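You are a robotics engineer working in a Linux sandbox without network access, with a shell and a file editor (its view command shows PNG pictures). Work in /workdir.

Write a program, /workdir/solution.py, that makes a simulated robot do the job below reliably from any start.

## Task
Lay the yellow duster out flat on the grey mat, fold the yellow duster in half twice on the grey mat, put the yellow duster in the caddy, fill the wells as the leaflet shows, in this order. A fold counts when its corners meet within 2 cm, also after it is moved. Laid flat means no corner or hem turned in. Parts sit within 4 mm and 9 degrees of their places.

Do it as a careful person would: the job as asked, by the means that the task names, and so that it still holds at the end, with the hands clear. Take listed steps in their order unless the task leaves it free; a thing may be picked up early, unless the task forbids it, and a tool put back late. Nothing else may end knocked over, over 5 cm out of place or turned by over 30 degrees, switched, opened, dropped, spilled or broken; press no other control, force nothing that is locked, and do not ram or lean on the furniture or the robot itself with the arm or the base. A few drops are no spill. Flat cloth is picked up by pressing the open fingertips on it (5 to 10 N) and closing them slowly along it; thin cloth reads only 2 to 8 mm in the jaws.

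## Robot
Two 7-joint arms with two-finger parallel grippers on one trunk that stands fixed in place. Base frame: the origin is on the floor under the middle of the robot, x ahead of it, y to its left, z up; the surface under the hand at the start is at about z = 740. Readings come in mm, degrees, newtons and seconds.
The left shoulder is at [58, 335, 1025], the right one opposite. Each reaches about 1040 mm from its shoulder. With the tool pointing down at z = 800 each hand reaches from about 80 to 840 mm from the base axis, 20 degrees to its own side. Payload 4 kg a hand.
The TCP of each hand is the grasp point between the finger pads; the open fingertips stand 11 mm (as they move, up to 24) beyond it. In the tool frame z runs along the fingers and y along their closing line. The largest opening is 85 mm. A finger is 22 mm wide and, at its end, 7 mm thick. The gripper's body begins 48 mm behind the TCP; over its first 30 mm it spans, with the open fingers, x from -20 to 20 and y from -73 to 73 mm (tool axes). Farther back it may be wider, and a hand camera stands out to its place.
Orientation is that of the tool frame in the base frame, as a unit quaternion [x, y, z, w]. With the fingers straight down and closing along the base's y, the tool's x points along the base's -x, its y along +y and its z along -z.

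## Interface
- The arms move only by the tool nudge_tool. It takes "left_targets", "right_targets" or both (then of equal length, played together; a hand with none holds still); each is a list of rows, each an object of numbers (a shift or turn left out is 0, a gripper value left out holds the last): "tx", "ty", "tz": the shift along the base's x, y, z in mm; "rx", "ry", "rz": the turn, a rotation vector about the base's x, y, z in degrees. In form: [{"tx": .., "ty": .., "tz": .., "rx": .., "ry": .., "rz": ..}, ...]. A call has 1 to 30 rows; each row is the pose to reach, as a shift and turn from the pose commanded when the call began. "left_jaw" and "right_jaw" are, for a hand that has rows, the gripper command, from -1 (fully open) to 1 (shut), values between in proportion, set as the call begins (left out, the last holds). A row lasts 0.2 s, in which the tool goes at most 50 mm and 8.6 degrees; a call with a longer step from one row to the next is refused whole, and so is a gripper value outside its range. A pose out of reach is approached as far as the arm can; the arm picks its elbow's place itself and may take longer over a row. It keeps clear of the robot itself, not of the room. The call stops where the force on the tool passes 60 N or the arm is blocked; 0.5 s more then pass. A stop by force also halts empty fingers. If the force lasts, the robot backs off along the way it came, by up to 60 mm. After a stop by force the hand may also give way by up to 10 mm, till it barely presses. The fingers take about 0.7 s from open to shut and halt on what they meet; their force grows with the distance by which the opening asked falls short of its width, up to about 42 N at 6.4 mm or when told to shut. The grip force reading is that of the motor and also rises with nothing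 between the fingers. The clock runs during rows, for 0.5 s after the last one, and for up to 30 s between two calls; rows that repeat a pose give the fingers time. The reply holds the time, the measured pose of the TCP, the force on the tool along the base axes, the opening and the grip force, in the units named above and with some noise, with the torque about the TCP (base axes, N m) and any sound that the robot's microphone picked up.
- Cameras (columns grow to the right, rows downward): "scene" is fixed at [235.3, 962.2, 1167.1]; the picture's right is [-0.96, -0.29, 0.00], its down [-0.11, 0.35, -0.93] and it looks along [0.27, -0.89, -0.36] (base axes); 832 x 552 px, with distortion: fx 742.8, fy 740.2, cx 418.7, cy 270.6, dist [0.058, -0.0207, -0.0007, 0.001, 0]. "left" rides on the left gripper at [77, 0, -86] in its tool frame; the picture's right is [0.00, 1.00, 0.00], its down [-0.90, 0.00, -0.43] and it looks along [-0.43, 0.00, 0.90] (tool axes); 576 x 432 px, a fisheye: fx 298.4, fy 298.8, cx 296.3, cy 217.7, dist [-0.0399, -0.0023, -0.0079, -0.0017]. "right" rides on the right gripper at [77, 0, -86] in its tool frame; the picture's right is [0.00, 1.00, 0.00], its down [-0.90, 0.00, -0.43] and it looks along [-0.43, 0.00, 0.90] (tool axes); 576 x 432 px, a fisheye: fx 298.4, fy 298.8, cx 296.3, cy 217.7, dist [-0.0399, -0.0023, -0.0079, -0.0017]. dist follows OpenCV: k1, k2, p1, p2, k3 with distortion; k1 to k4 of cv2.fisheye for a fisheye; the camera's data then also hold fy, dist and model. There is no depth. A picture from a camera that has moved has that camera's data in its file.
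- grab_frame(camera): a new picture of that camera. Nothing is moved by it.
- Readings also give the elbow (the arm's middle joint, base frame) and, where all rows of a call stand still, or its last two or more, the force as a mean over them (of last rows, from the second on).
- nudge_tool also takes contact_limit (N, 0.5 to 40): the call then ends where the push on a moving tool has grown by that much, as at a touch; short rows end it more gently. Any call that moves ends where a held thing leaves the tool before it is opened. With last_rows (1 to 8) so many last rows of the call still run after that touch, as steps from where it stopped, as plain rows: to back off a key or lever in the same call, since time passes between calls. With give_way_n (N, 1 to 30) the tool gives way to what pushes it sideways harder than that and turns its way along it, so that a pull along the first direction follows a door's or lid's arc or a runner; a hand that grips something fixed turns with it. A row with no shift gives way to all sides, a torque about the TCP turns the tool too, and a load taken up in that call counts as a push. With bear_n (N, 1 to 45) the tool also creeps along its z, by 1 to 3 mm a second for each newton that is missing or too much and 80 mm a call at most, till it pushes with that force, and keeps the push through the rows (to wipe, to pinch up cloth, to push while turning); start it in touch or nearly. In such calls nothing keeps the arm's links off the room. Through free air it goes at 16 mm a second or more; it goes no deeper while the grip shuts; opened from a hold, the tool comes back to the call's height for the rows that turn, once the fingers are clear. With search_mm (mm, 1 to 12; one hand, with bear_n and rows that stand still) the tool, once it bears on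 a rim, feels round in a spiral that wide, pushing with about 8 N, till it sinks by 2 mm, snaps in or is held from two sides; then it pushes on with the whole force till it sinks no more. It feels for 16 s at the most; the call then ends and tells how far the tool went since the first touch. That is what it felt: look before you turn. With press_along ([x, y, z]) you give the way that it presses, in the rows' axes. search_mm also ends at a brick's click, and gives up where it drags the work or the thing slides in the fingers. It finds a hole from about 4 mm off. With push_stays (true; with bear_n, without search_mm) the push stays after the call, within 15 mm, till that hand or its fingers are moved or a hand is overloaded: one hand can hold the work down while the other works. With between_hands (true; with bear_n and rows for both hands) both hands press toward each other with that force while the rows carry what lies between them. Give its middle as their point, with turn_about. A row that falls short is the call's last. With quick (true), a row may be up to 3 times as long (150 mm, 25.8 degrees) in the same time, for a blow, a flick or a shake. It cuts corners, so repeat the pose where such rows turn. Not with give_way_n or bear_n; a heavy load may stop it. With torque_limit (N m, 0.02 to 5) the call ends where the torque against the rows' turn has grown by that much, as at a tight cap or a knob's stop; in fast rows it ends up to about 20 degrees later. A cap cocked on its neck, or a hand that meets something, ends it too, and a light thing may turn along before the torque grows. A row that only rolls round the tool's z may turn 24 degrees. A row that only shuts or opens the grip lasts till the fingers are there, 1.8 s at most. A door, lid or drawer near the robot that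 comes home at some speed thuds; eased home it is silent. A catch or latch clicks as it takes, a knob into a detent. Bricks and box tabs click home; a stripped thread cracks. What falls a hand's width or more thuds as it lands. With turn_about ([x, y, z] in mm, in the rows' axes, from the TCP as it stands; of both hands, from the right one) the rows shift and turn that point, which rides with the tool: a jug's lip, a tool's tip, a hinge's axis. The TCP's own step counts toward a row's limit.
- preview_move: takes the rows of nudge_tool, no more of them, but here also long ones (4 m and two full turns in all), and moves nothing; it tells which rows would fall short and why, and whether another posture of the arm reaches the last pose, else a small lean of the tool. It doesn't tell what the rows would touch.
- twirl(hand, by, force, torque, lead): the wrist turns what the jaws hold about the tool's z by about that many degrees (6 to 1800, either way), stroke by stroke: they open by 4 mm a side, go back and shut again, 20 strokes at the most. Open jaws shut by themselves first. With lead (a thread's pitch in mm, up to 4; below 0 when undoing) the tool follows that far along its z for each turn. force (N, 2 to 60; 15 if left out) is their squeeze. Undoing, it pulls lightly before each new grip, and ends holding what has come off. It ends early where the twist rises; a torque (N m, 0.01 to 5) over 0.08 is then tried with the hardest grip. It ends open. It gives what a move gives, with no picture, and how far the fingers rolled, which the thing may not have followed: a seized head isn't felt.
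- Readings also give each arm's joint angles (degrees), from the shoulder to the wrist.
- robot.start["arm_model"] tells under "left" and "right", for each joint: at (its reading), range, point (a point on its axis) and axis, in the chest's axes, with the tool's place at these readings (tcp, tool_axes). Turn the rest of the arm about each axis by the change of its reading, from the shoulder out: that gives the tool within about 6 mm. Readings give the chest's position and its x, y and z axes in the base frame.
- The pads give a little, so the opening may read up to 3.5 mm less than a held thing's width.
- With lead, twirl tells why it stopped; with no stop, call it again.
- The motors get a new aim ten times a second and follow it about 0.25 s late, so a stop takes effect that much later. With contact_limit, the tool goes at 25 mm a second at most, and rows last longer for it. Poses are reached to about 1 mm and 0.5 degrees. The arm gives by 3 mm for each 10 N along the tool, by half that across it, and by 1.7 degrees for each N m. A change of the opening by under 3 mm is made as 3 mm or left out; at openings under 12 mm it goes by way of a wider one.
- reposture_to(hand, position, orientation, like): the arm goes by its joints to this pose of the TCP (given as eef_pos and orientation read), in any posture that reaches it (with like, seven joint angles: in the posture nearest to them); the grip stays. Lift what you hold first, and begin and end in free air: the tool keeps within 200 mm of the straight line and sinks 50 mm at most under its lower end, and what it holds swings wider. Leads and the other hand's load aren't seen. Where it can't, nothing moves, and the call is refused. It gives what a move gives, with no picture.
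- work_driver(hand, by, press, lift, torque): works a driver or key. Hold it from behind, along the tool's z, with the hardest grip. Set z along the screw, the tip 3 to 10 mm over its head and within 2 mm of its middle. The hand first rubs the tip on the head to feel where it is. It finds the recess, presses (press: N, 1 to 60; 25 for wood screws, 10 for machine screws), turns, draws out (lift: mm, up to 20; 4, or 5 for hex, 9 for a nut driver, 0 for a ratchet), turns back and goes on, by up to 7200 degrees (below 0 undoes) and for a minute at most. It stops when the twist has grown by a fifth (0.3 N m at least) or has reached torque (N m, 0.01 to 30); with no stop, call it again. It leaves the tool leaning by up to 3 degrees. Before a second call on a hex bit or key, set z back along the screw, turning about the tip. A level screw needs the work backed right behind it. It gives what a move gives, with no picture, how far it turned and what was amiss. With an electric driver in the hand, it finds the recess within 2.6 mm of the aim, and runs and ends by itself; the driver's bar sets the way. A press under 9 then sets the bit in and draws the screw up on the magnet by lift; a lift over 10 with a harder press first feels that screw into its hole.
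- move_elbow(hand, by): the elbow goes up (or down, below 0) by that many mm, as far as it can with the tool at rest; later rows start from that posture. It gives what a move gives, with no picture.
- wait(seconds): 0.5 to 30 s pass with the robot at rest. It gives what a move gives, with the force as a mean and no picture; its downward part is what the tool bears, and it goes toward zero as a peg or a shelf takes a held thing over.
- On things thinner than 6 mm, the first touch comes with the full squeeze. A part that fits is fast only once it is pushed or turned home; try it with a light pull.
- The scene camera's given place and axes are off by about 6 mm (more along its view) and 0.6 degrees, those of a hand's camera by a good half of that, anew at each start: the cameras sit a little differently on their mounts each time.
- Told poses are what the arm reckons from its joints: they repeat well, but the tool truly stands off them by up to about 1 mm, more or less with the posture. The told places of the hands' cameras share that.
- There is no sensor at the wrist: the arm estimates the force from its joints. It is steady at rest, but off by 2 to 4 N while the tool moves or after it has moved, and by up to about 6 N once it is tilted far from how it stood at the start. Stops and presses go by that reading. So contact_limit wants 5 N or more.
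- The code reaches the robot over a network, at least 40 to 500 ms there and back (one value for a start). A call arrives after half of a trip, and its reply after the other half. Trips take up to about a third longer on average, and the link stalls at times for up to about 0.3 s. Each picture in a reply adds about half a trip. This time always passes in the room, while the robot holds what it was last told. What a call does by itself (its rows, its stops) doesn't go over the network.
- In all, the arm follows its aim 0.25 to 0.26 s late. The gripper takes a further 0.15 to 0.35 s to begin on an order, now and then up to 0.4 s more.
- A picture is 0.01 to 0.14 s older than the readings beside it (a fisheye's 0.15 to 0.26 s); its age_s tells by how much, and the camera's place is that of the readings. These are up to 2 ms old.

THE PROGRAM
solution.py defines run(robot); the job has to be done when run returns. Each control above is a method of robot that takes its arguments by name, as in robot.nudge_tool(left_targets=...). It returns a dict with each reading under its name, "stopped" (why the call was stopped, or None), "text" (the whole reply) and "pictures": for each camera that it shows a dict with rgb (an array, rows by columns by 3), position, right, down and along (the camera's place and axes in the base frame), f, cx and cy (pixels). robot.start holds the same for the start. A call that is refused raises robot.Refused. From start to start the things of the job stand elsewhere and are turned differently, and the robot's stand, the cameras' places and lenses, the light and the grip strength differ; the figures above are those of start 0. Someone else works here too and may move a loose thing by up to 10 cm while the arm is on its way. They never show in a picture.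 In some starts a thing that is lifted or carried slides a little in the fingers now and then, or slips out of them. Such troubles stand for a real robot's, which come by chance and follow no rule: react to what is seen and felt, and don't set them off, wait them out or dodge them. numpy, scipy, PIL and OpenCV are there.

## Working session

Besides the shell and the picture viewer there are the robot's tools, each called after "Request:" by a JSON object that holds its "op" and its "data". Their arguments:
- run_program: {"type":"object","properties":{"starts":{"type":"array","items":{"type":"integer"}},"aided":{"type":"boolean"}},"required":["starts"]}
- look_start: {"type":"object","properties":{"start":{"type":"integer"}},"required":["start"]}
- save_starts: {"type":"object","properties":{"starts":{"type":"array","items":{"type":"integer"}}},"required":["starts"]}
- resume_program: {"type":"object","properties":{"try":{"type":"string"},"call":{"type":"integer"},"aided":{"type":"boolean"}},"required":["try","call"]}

Start 0 reads:
time: 0.0
left_eef_pos: [476.9, 259.6, 1080.2]
left_orientation: [0.0, 1.0, 0.0, 0.0]
left_wrist_force: [0.0, 0.0, 0.0]
left_torque: [0.0, 0.0, 0.0]
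left_width: 85.1
left_grip_force: 0.1
left_joint angles: [-22.7, 21.3, -47.3, 81.0, 15.5, 84.4, 155.9]
left_elbow: [194.1, 393.8, 1419.1]
right_eef_pos: [438.4, -138.4, 1064.6]
right_orientation: [0.001, 1.0, 0.0, 0.0]
right_wrist_force: [0.0, 0.0, 0.0]
right_torque: [0.0, 0.0, 0.0]
right_width: 85.1
right_grip_force: 0.0
right_joint angles: [-1.9, 20.5, -41.2, 83.3, 13.5, 81.3, 140.3]
right_elbow: [203.0, -342.2, 1420.0]
chest position: [0.1, -0.0, 1024.9]
chest axes: [[1.0, 0.0, 0.0], [0.0, 1.0, 0.0], [0.0, 0.0, 1.0]]
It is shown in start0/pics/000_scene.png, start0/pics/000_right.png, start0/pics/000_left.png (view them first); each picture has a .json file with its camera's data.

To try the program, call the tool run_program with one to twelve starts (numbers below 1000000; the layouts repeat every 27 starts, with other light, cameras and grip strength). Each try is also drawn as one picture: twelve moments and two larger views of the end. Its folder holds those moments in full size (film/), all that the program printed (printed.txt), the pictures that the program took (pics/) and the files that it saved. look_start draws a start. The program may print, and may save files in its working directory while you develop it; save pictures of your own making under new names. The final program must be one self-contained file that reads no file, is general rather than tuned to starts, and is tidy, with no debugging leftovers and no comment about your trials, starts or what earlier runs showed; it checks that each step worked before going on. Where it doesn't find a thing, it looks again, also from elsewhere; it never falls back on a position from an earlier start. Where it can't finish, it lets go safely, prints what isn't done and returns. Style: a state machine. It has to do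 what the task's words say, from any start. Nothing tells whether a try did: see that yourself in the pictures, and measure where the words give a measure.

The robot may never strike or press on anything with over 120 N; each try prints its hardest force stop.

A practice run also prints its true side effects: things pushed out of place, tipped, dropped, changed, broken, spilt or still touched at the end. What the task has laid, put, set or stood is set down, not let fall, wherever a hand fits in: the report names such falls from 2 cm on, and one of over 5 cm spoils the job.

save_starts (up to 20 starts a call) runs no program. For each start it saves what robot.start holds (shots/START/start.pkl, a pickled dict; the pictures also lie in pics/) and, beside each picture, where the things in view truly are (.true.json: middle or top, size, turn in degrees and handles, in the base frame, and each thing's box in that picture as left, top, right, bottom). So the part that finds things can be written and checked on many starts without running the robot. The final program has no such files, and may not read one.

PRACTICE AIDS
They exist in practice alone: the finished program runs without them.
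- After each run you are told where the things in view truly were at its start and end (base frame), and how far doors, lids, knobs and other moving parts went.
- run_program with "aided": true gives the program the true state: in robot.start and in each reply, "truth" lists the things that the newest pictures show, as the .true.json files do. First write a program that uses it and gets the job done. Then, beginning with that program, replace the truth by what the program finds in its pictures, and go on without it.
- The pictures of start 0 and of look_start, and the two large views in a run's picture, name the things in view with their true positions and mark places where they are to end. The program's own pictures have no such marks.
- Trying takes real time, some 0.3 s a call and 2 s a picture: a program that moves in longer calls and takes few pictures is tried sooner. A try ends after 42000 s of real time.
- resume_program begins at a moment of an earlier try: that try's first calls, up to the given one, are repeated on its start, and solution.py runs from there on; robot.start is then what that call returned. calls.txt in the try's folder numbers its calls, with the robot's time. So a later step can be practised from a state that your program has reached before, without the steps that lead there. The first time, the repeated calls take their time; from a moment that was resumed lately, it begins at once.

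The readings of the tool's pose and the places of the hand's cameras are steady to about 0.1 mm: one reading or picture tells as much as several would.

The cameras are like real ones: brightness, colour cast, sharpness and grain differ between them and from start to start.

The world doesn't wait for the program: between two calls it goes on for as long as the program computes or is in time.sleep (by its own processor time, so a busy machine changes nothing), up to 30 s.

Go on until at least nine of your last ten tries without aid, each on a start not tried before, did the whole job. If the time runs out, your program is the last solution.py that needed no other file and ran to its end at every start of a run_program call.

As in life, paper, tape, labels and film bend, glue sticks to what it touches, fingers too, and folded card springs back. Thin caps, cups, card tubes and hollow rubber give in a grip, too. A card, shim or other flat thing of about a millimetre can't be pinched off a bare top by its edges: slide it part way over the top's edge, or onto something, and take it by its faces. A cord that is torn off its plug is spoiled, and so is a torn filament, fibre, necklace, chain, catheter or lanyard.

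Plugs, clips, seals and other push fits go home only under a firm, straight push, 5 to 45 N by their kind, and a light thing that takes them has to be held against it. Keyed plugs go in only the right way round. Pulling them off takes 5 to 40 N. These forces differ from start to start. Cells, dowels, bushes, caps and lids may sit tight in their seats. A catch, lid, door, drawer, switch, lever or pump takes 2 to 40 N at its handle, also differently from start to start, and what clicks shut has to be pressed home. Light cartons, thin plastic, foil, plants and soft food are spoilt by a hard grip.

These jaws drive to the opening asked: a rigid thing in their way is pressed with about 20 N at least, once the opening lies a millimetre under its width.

```bash
cd /workdir; ls -laR . | head -50; nproc; free -g; python3 -c "import numpy, scipy, cv2, PIL; print(numpy.__version__, scipy.__version__, cv2.__version__, PIL.__version__)"; python3 --version
```

```text
.:
total 16
drwxr-xr-x  4 agent agent 4096 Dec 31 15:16 .
drwxr-xr-x 22 root  root  4096 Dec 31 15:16 ..
drwxr-xr-x  2 agent agent 4096 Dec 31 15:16 pics
drwxr-xr-x  3 agent agent 4096 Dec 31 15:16 start0

./pics:
total 8
drwxr-xr-x 2 agent agent 4096 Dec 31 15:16 .
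drwxr-xr-x 4 agent agent 4096 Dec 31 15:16 ..

./start0:
total 12
drwxr-xr-x 3 agent agent 4096 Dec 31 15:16 .
drwxr-xr-x 4 agent agent 4096 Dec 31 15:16 ..
drwxr-xr-x 2 agent agent 4096 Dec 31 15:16 pics

./start0/pics:
total 1368
drwxr-xr-x 2 agent agent   4096 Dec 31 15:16 .
drwxr-xr-x 3 agent agent   4096 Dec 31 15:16 ..
-rw-r--r-- 1 agent agent    270 Jan  1  1970 000_left.json
-rw-r--r-- 1 agent agent 382151 Jan  1  1970 000_left.png
-rw-r--r-- 1 agent agent    274 Jan  1  1970 000_right.json
-rw-r--r-- 1 agent agent 352002 Jan  1  1970 000_right.png
-rw-r--r-- 1 agent agent    272 Jan  1  1970 000_scene.json
-rw-r--r-- 1 agent agent 641499 Jan  1  1970 000_scene.png
2
               total        used        free      shared  buff/cache   available
Mem:               3           0           3           0           0           3
Swap:              0           0           0
2.3.5 1.16.1 4.12.0 12.3.0
Python 3.13.15
```

View /workdir/start0/pics/000_scene.png

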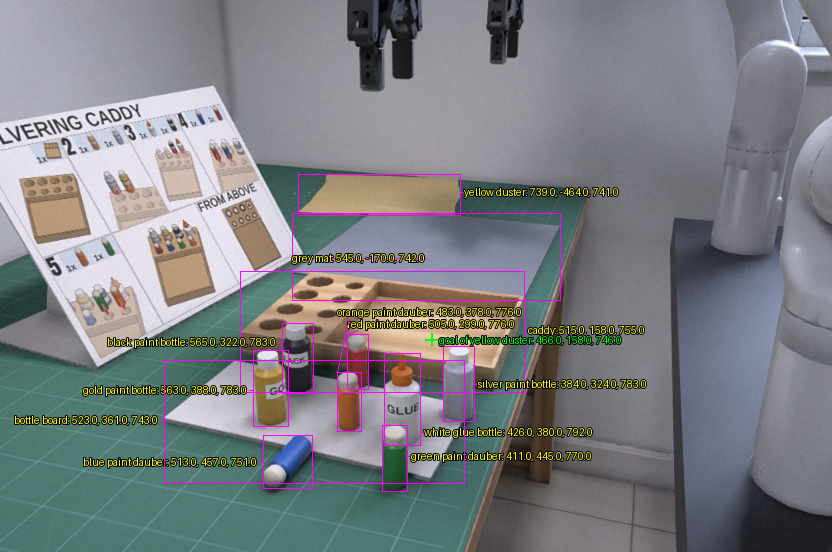

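View /workdir/start0/pics/000_right.png

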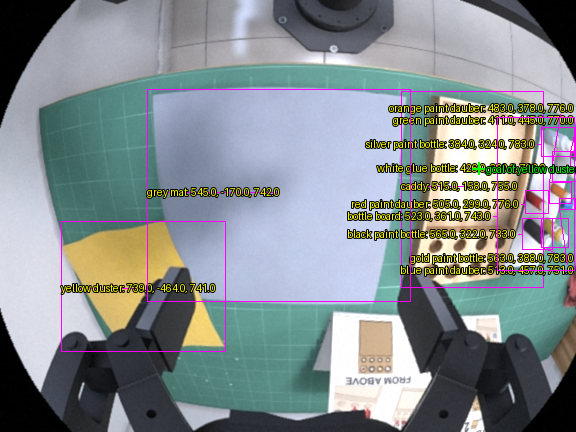

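View /workdir/start0/pics/000_left.png

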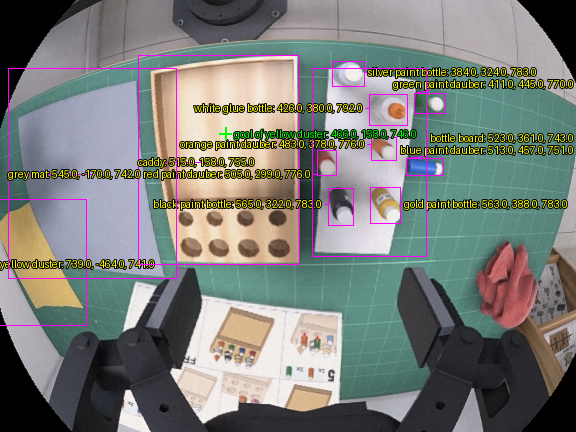

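Request:
{"op": "save_starts", "data": {"starts": [0,1,2,3,4,5,6,7,8,9,10,11,12,13,14,15,16,17,18,19]}}

```text
shots/0: start.pkl, pics/000_scene.true.json, pics/000_right.true.json, pics/000_left.true.json
shots/1: start.pkl, pics/000_scene.true.json, pics/000_right.true.json, pics/000_left.true.json
shots/2: start.pkl, pics/000_scene.true.json, pics/000_right.true.json, pics/000_left.true.json
shots/3: start.pkl, pics/000_scene.true.json, pics/000_right.true.json, pics/000_left.true.json
shots/4: start.pkl, pics/000_scene.true.json, pics/000_right.true.json, pics/000_left.true.json
shots/5: start.pkl, pics/000_scene.true.json, pics/000_right.true.json, pics/000_left.true.json
shots/6: start.pkl, pics/000_scene.true.json, pics/000_right.true.json, pics/000_left.true.json
shots/7: start.pkl, pics/000_scene.true.json, pics/000_right.true.json, pics/000_left.true.json
shots/8: start.pkl, pics/000_scene.true.json, pics/000_right.true.json, pics/000_left.true.json
shots/9: start.pkl, pics/000_scene.true.json, pics/000_right.true.json, pics/000_left.true.json
shots/10: start.pkl, pics/000_scene.true.json, pics/000_right.true.json, pics/000_left.true.json
shots/11: start.pkl, pics/000_scene.true.json, pics/000_right.true.json, pics/000_left.true.json
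shots/12: start.pkl, pics/000_scene.true.json, pics/000_right.true.json, pics/000_left.true.json
shots/13: start.pkl, pics/000_scene.true.json, pics/000_right.true.json, pics/000_left.true.json
shots/14: start.pkl, pics/000_scene.true.json, pics/000_right.true.json, pics/000_left.true.json
shots/15: start.pkl, pics/000_scene.true.json, pics/000_right.true.json, pics/000_left.true.json
shots/16: start.pkl, pics/000_scene.true.json, pics/000_right.true.json, pics/000_left.true.json
shots/17: start.pkl, pics/000_scene.true.json, pics/000_right.true.json, pics/000_left.true.json
shots/18: start.pkl, pics/000_scene.true.json, pics/000_right.true.json, pics/000_left.true.json
shots/19: start.pkl, pics/000_scene.true.json, pics/000_right.true.json, pics/000_left.true.json
```

Request:
{"op": "save_starts", "data": {"starts": [20,21,22,23,24,25,26,27,28,29,30,31,32,33,34,35,36,37,38,39]}}

```text
shots/20: start.pkl, pics/000_scene.true.json, pics/000_right.true.json, pics/000_left.true.json
shots/21: start.pkl, pics/000_scene.true.json, pics/000_right.true.json, pics/000_left.true.json
shots/22: start.pkl, pics/000_scene.true.json, pics/000_right.true.json, pics/000_left.true.json
shots/23: start.pkl, pics/000_scene.true.json, pics/000_right.true.json, pics/000_left.true.json
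shots/24: start.pkl, pics/000_scene.true.json, pics/000_right.true.json, pics/000_left.true.json
shots/25: start.pkl, pics/000_scene.true.json, pics/000_right.true.json, pics/000_left.true.json
shots/26: start.pkl, pics/000_scene.true.json, pics/000_right.true.json, pics/000_left.true.json
shots/27: start.pkl, pics/000_scene.true.json, pics/000_right.true.json, pics/000_left.true.json
shots/28: start.pkl, pics/000_scene.true.json, pics/000_right.true.json, pics/000_left.true.json
shots/29: start.pkl, pics/000_scene.true.json, pics/000_right.true.json, pics/000_left.true.json
shots/30: start.pkl, pics/000_scene.true.json, pics/000_right.true.json, pics/000_left.true.json
shots/31: start.pkl, pics/000_scene.true.json, pics/000_right.true.json, pics/000_left.true.json
shots/32: start.pkl, pics/000_scene.true.json, pics/000_right.true.json, pics/000_left.true.json
shots/33: start.pkl, pics/000_scene.true.json, pics/000_right.true.json, pics/000_left.true.json
shots/34: start.pkl, pics/000_scene.true.json, pics/000_right.true.json, pics/000_left.true.json
shots/35: start.pkl, pics/000_scene.true.json, pics/000_right.true.json, pics/000_left.true.json
shots/36: start.pkl, pics/000_scene.true.json, pics/000_right.true.json, pics/000_left.true.json
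shots/37: start.pkl, pics/000_scene.true.json, pics/000_right.true.json, pics/000_left.true.json
shots/38: start.pkl, pics/000_scene.true.json, pics/000_right.true.json, pics/000_left.true.json
shots/39: start.pkl, pics/000_scene.true.json, pics/000_right.true.json, pics/000_left.true.json
```

```bash
cd /workdir; ls shots/0 shots/0/pics; cat shots/0/pics/000_scene.true.json; echo; cat shots/0/pics/000_left.json; echo; cat shots/0/pics/000_scene.json; python3 -c "
import pickle
s=pickle.load(open('shots/0/start.pkl','rb'))
for k,v in s.items():
    if k=='pictures':
        for c,p in v.items():
            print(c,{kk:(vv.shape if hasattr(vv,'shape') and kk=='rgb' else vv) for kk,vv in p.items()})
    else: print(k,repr(v))
"
```

```text
shots/0:
pics
start.pkl

shots/0/pics:
000_left.json
000_left.png
000_left.true.json
000_right.json
000_right.png
000_right.true.json
000_scene.json
000_scene.png
000_scene.true.json
{"time_s": 0.0, "things": [{"name": "yellow duster", "centre": [739.0, -464.0, 741.0], "corners": [[561.0, -350.0, 744.0], [630.0, -644.0, 738.0], [927.0, -582.0, 741.0], [858.0, -287.0, 742.0]], "top_z": 746.0, "own_corners": [[927.0, -582.0, 741.0], [858.0, -287.0, 742.0], [561.0, -350.0, 744.0], [630.0, -644.0, 738.0]], "lies_open": 1.0, "box": [298, 174, 460, 215]}, {"name": "grey mat", "top": [545.0, -170.0, 744.0], "size": [356.0, 356.0], "yaw": -91.0}, {"name": "caddy", "top": [466.0, 158.0, 746.0], "size": [194.0, 200.0], "yaw": -89.0}, {"name": "caddy", "centre": [515.0, 158.0, 755.0], "size": [206.0, 310.0, 30.0], "yaw": -89.0, "tilt": 0, "foot_top_z": [740.0, 770.0], "box": [240, 271, 524, 392]}, {"name": "silver paint bottle", "centre": [384.0, 324.0, 783.0], "size": [30.0, 30.0, 74.0], "yaw": 54.0, "tilt": 0, "foot_top_z": [746.0, 820.0], "box":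 [443, 346, 474, 421]}, {"name": "gold paint bottle", "centre": [563.0, 388.0, 783.0], "size": [30.0, 30.0, 74.0], "yaw": -92.0, "tilt": 0, "foot_top_z": [746.0, 820.0], "box": [253, 350, 288, 426]}, {"name": "black paint bottle", "centre": [565.0, 322.0, 783.0], "size": [30.0, 30.0, 74.0], "yaw": 179.0, "tilt": 0, "foot_top_z": [746.0, 820.0], "box": [282, 323, 313, 393]}, {"name": "white glue bottle", "centre": [426.0, 380.0, 792.0], "size": [34.0, 34.0, 92.0], "yaw": -155.0, "tilt": 0, "foot_top_z": [746.0, 838.0], "box": [384, 353, 420, 445]}, {"name": "red paint dauber", "centre": [505.0, 299.0, 776.0], "size": [22.0, 22.0, 60.0], "yaw": -138.0, "tilt": 0, "foot_top_z": [746.0, 806.0], "box": [347, 334, 368, 389]}, {"name": "blue paint dauber", "centre": [513.0, 457.0, 751.0], "size": [22.0, 22.0, 60.0], "yaw": 176.0, "tilt": 90, "foot_top_z": [738.0, 763.0], "box": [263, 435, 312, 488]}, {"name": "green paint dauber", "centre": [411.0, 445.0, 770.0], "size": [22.0, 22.0, 60.0], "yaw": -172.0, "tilt": 0, "foot_top_z": [740.0, 800.0], "box": [382, 425, 407, 491]}, {"name": "orange paint dauber", "centre": [483.0, 378.0, 776.0], "size": [22.0, 22.0, 60.0], "yaw": -108.0, "tilt": 0, "foot_top_z": [746.0, 806.0], "box": [337, 372, 361, 431]}, {"name": "grey mat", "centre": [545.0, -170.0, 742.0], "size": [360.0, 360.0, 4.0], "yaw": -91.0, "tilt": 0, "foot_top_z": [740.0, 744.0], "box": [292, 213, 560, 300]}, {"name": "bottle board", "centre": [523.0, 361.0, 743.0], "size": [130.0, 290.0, 6.0], "yaw": -93.0, "tilt": 0, "foot_top_z": [740.0, 746.0], "box": [164, 360, 464, 483]}]}
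{"position": [399.5, 259.7, 1166.7], "right": [0.0007, 1.0, -0.0014], "down": [0.9028, -0.0001, 0.43], "along": [0.43, -0.0016, -0.9028], "f": 298.4, "cx": 296.3, "cy": 217.7, "fy": 298.8, "dist": [-0.0399, -0.0023, -0.0079, -0.0017], "model": "fisheye", "age_s": 0.172}
{"position": [235.3, 962.2, 1167.1], "right": [-0.9559, -0.2938, 0.0], "down": [-0.107, 0.348, -0.9314], "along": [0.2737, -0.8902, -0.3641], "f": 742.8, "cx": 418.7, "cy": 270.6, "fy": 740.2, "dist": [0.058, -0.0207, -0.0007, 0.001, 0], "model": "radial", "age_s": 0.067}stopped None
text 'time: 0.0\nleft_eef_pos: [476.9, 259.6, 1080.2]\nleft_orientation: [0.0, 1.0, 0.0, 0.0]\nleft_wrist_force: [0.0, 0.0, 0.0]\nleft_torque: [0.0, 0.0, 0.0]\nleft_width: 85.1\nleft_grip_force: 0.1\nleft_joint angles: [-22.7, 21.3, -47.3, 81.0, 15.5, 84.4, 155.9]\nleft_elbow: [194.1, 393.8, 1419.1]\nright_eef_pos: [438.4, -138.4, 1064.6]\nright_orientation: [0.001, 1.0, 0.0, 0.0]\nright_wrist_force: [0.0, 0.0, 0.0]\nright_torque: [0.0, 0.0, 0.0]\nright_width: 85.1\nright_grip_force: 0.0\nright_joint angles: [-1.9, 20.5, -41.2, 83.3, 13.5, 81.3, 140.3]\nright_elbow: [203.0, -342.2, 1420.0]\nchest position: [0.1, -0.0, 1024.9]\nchest axes: [[1.0, 0.0, 0.0], [0.0, 1.0, 0.0], [0.0, 0.0, 1.0]]'
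time 0.0
left_eef_pos [476.9, 259.6, 1080.2]
left_orientation [0.0, 1.0, 0.0, 0.0]
left_wrist_force [0.0, 0.0, 0.0]
left_torque [0.0, 0.0, 0.0]
left_width 85.1
left_grip_force 0.1
left_joint angles [-22.7, 21.3, -47.3, 81.0, 15.5, 84.4, 155.9]
left_elbow [194.1, 393.8, 1419.1]
right_eef_pos [438.4, -138.4, 1064.6]
right_orientation [0.001, 1.0, 0.0, 0.0]
right_wrist_force [0.0, 0.0, 0.0]
right_torque [0.0, 0.0, 0.0]
right_width 85.1
right_grip_force 0.0
right_joint angles [-1.9, 20.5, -41.2, 83.3, 13.5, 81.3, 140.3]
right_elbow [203.0, -342.2, 1420.0]
chest position [0.1, -0.0, 1024.9]
chest axes [[1.0, 0.0, 0.0], [0.0, 1.0, 0.0], [0.0, 0.0, 1.0]]
scene {'position': array([ 235.3,  962.2, 1167.1]), 'right': array([-0.9559, -0.2938,  0.    ]), 'down': array([-0.107 ,  0.348 , -0.9314]), 'along': array([ 0.2737, -0.8902, -0.3641]), 'f': 742.8, 'cx': 418.7, 'cy': 270.6, 'fy': 740.2, 'dist': array([ 0.058 , -0.0207, -0.0007,  0.001 ,  0.    ]), 'model': 'radial', 'age_s': 0.067, 'rgb': (552, 832, 3)}
right {'position': array([ 361.6, -137.9, 1150.3]), 'right': array([ 9.e-04,  1.e+00, -1.e-03]), 'down': array([ 9.029e-01, -4.000e-04,  4.299e-01]), 'along': array([ 0.4299, -0.0012, -0.9029]), 'f': 298.4, 'cx': 296.3, 'cy': 217.7, 'fy': 298.8, 'dist': array([-0.0399, -0.0023, -0.0079, -0.0017]), 'model': 'fisheye', 'age_s': 0.244, 'rgb': (432, 576, 3)}
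left {'position': array([ 399.5,  259.7, 1166.7]), 'right': array([ 7.0e-04,  1.0e+00, -1.4e-03]), 'down': array([ 9.028e-01, -1.000e-04,  4.300e-01]), 'along': array([ 0.43  , -0.0016, -0.9028]), 'f': 298.4, 'cx': 296.3, 'cy': 217.7, 'fy': 298.8, 'dist': array([-0.0399, -0.0023, -0.0079, -0.0017]), 'model': 'fisheye', 'age_s': 0.172, 'rgb': (432, 576, 3)}
arm_model {'left': {'at': [-22.69, 21.27, -47.34, 80.99, 15.51, 84.43, 155.88], 'range': [[-175.0, 175.0], [-126.0, 126.0], [-175.0, 175.0], [2.0, 145.0], [-175.0, 175.0], [-117.0, 117.0], [-175.0, 175.0]], 'point': [[60.0, 330.0, -128.4], [57.9, 335.0, 0.0], [125.9, 370.3, 196.0], [193.9, 394.0, 393.8], [380.8, 303.4, 375.3], [476.9, 260.1, 365.0], [476.9, 259.8, 197.6]], 'axis': [[0.0, 0.0, -1.0], [-0.3857, 0.9226, 0.0], [0.3347, 0.1399, 0.9319], [0.3708, 0.8896, -0.2668], [0.908, -0.4076, -0.0969], [0.4094, 0.9123, -0.0006], [-0.0001, -0.0006, -1.0]], 'slides': [False, False, False, False, False, False, False], 'tcp': [476.8, 259.7, 55.5], 'tool_axes': [[-1.0, 0.0008, 0.0001], [0.0008, 1.0, -0.0006], [-0.0001, -0.0006, -1.0]]}, 'right': {'at': [-1.87, 20.48, -41.22, 83.28, 13.48, 81.27, 140.35], 'range': [[-175.0, 175.0], [-126.0, 126.0], [-175.0, 175.0], [2.0, 145.0], [-175.0, 175.0], [-117.0, 117.0], [-175.0, 175.0]], 'point': [[60.0, -330.0, -128.4], [59.8, -335.4, 0.0], [133.2, -344.1, 197.1], [203.0, -341.6, 395.6], [358.0, -205.4, 365.5], [438.5, -138.6, 349.4], [438.4, -138.4, 181.9]], 'axis': [[0.0, 0.0, 1.0], [0.0326, 0.9995, 0.0], [-0.3497, 0.0114, -0.9368], [-0.5924, 0.772, 0.2305], [-0.7617, -0.6299, 0.1518], [-0.6372, 0.7707, 0.0002], [0.0001, -0.0001, 1.0]], 'slides': [False, False, False, False, False, False, False], 'tcp': [438.4, -138.4, 39.9], 'tool_axes': [[-1.0, 0.0012, 0.0001], [0.0012, 1.0, 0.0001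], [-0.0001, 0.0001, -1.0]]}}
```

```bash
cd /workdir; mkdir -p v; cat > mont.py <<'E'
import cv2, numpy as np, sys
def montage(ims, cols, scale=1.0, labels=None):
    ims=[cv2.resize(i,None,fx=scale,fy=scale,interpolation=cv2.INTER_AREA if scale<1 else cv2.INTER_CUBIC) for i in ims]
    h=max(i.shape[0] for i in ims); w=max(i.shape[1] for i in ims)
    rows=(len(ims)+cols-1)//cols
    out=np.zeros((rows*h,cols*w,3),np.uint8)
    for k,i in enumerate(ims):
        if i.ndim==2: i=cv2.cvtColor(i,cv2.COLOR_GRAY2BGR)
        i=i.copy()
        if labels is not None: cv2.putText(i,str(labels[k]),(4,18),0,0.6,(0,0,255),2)
        r,c=divmod(k,cols); out[r*h:r*h+i.shape[0],c*w:c*w+i.shape[1]]=i
    return out
E
python3 -c "
from mont import *
for n,rng in enumerate([range(0,9),range(9,18),range(18,27)]):
    ims=[cv2.imread(f'shots/{s}/pics/000_scene.png') for s in rng]
    cv2.imwrite(f'v/scene{n}.png',montage(ims,3,0.75,list(rng)))
"
```

```text
(no output)
```

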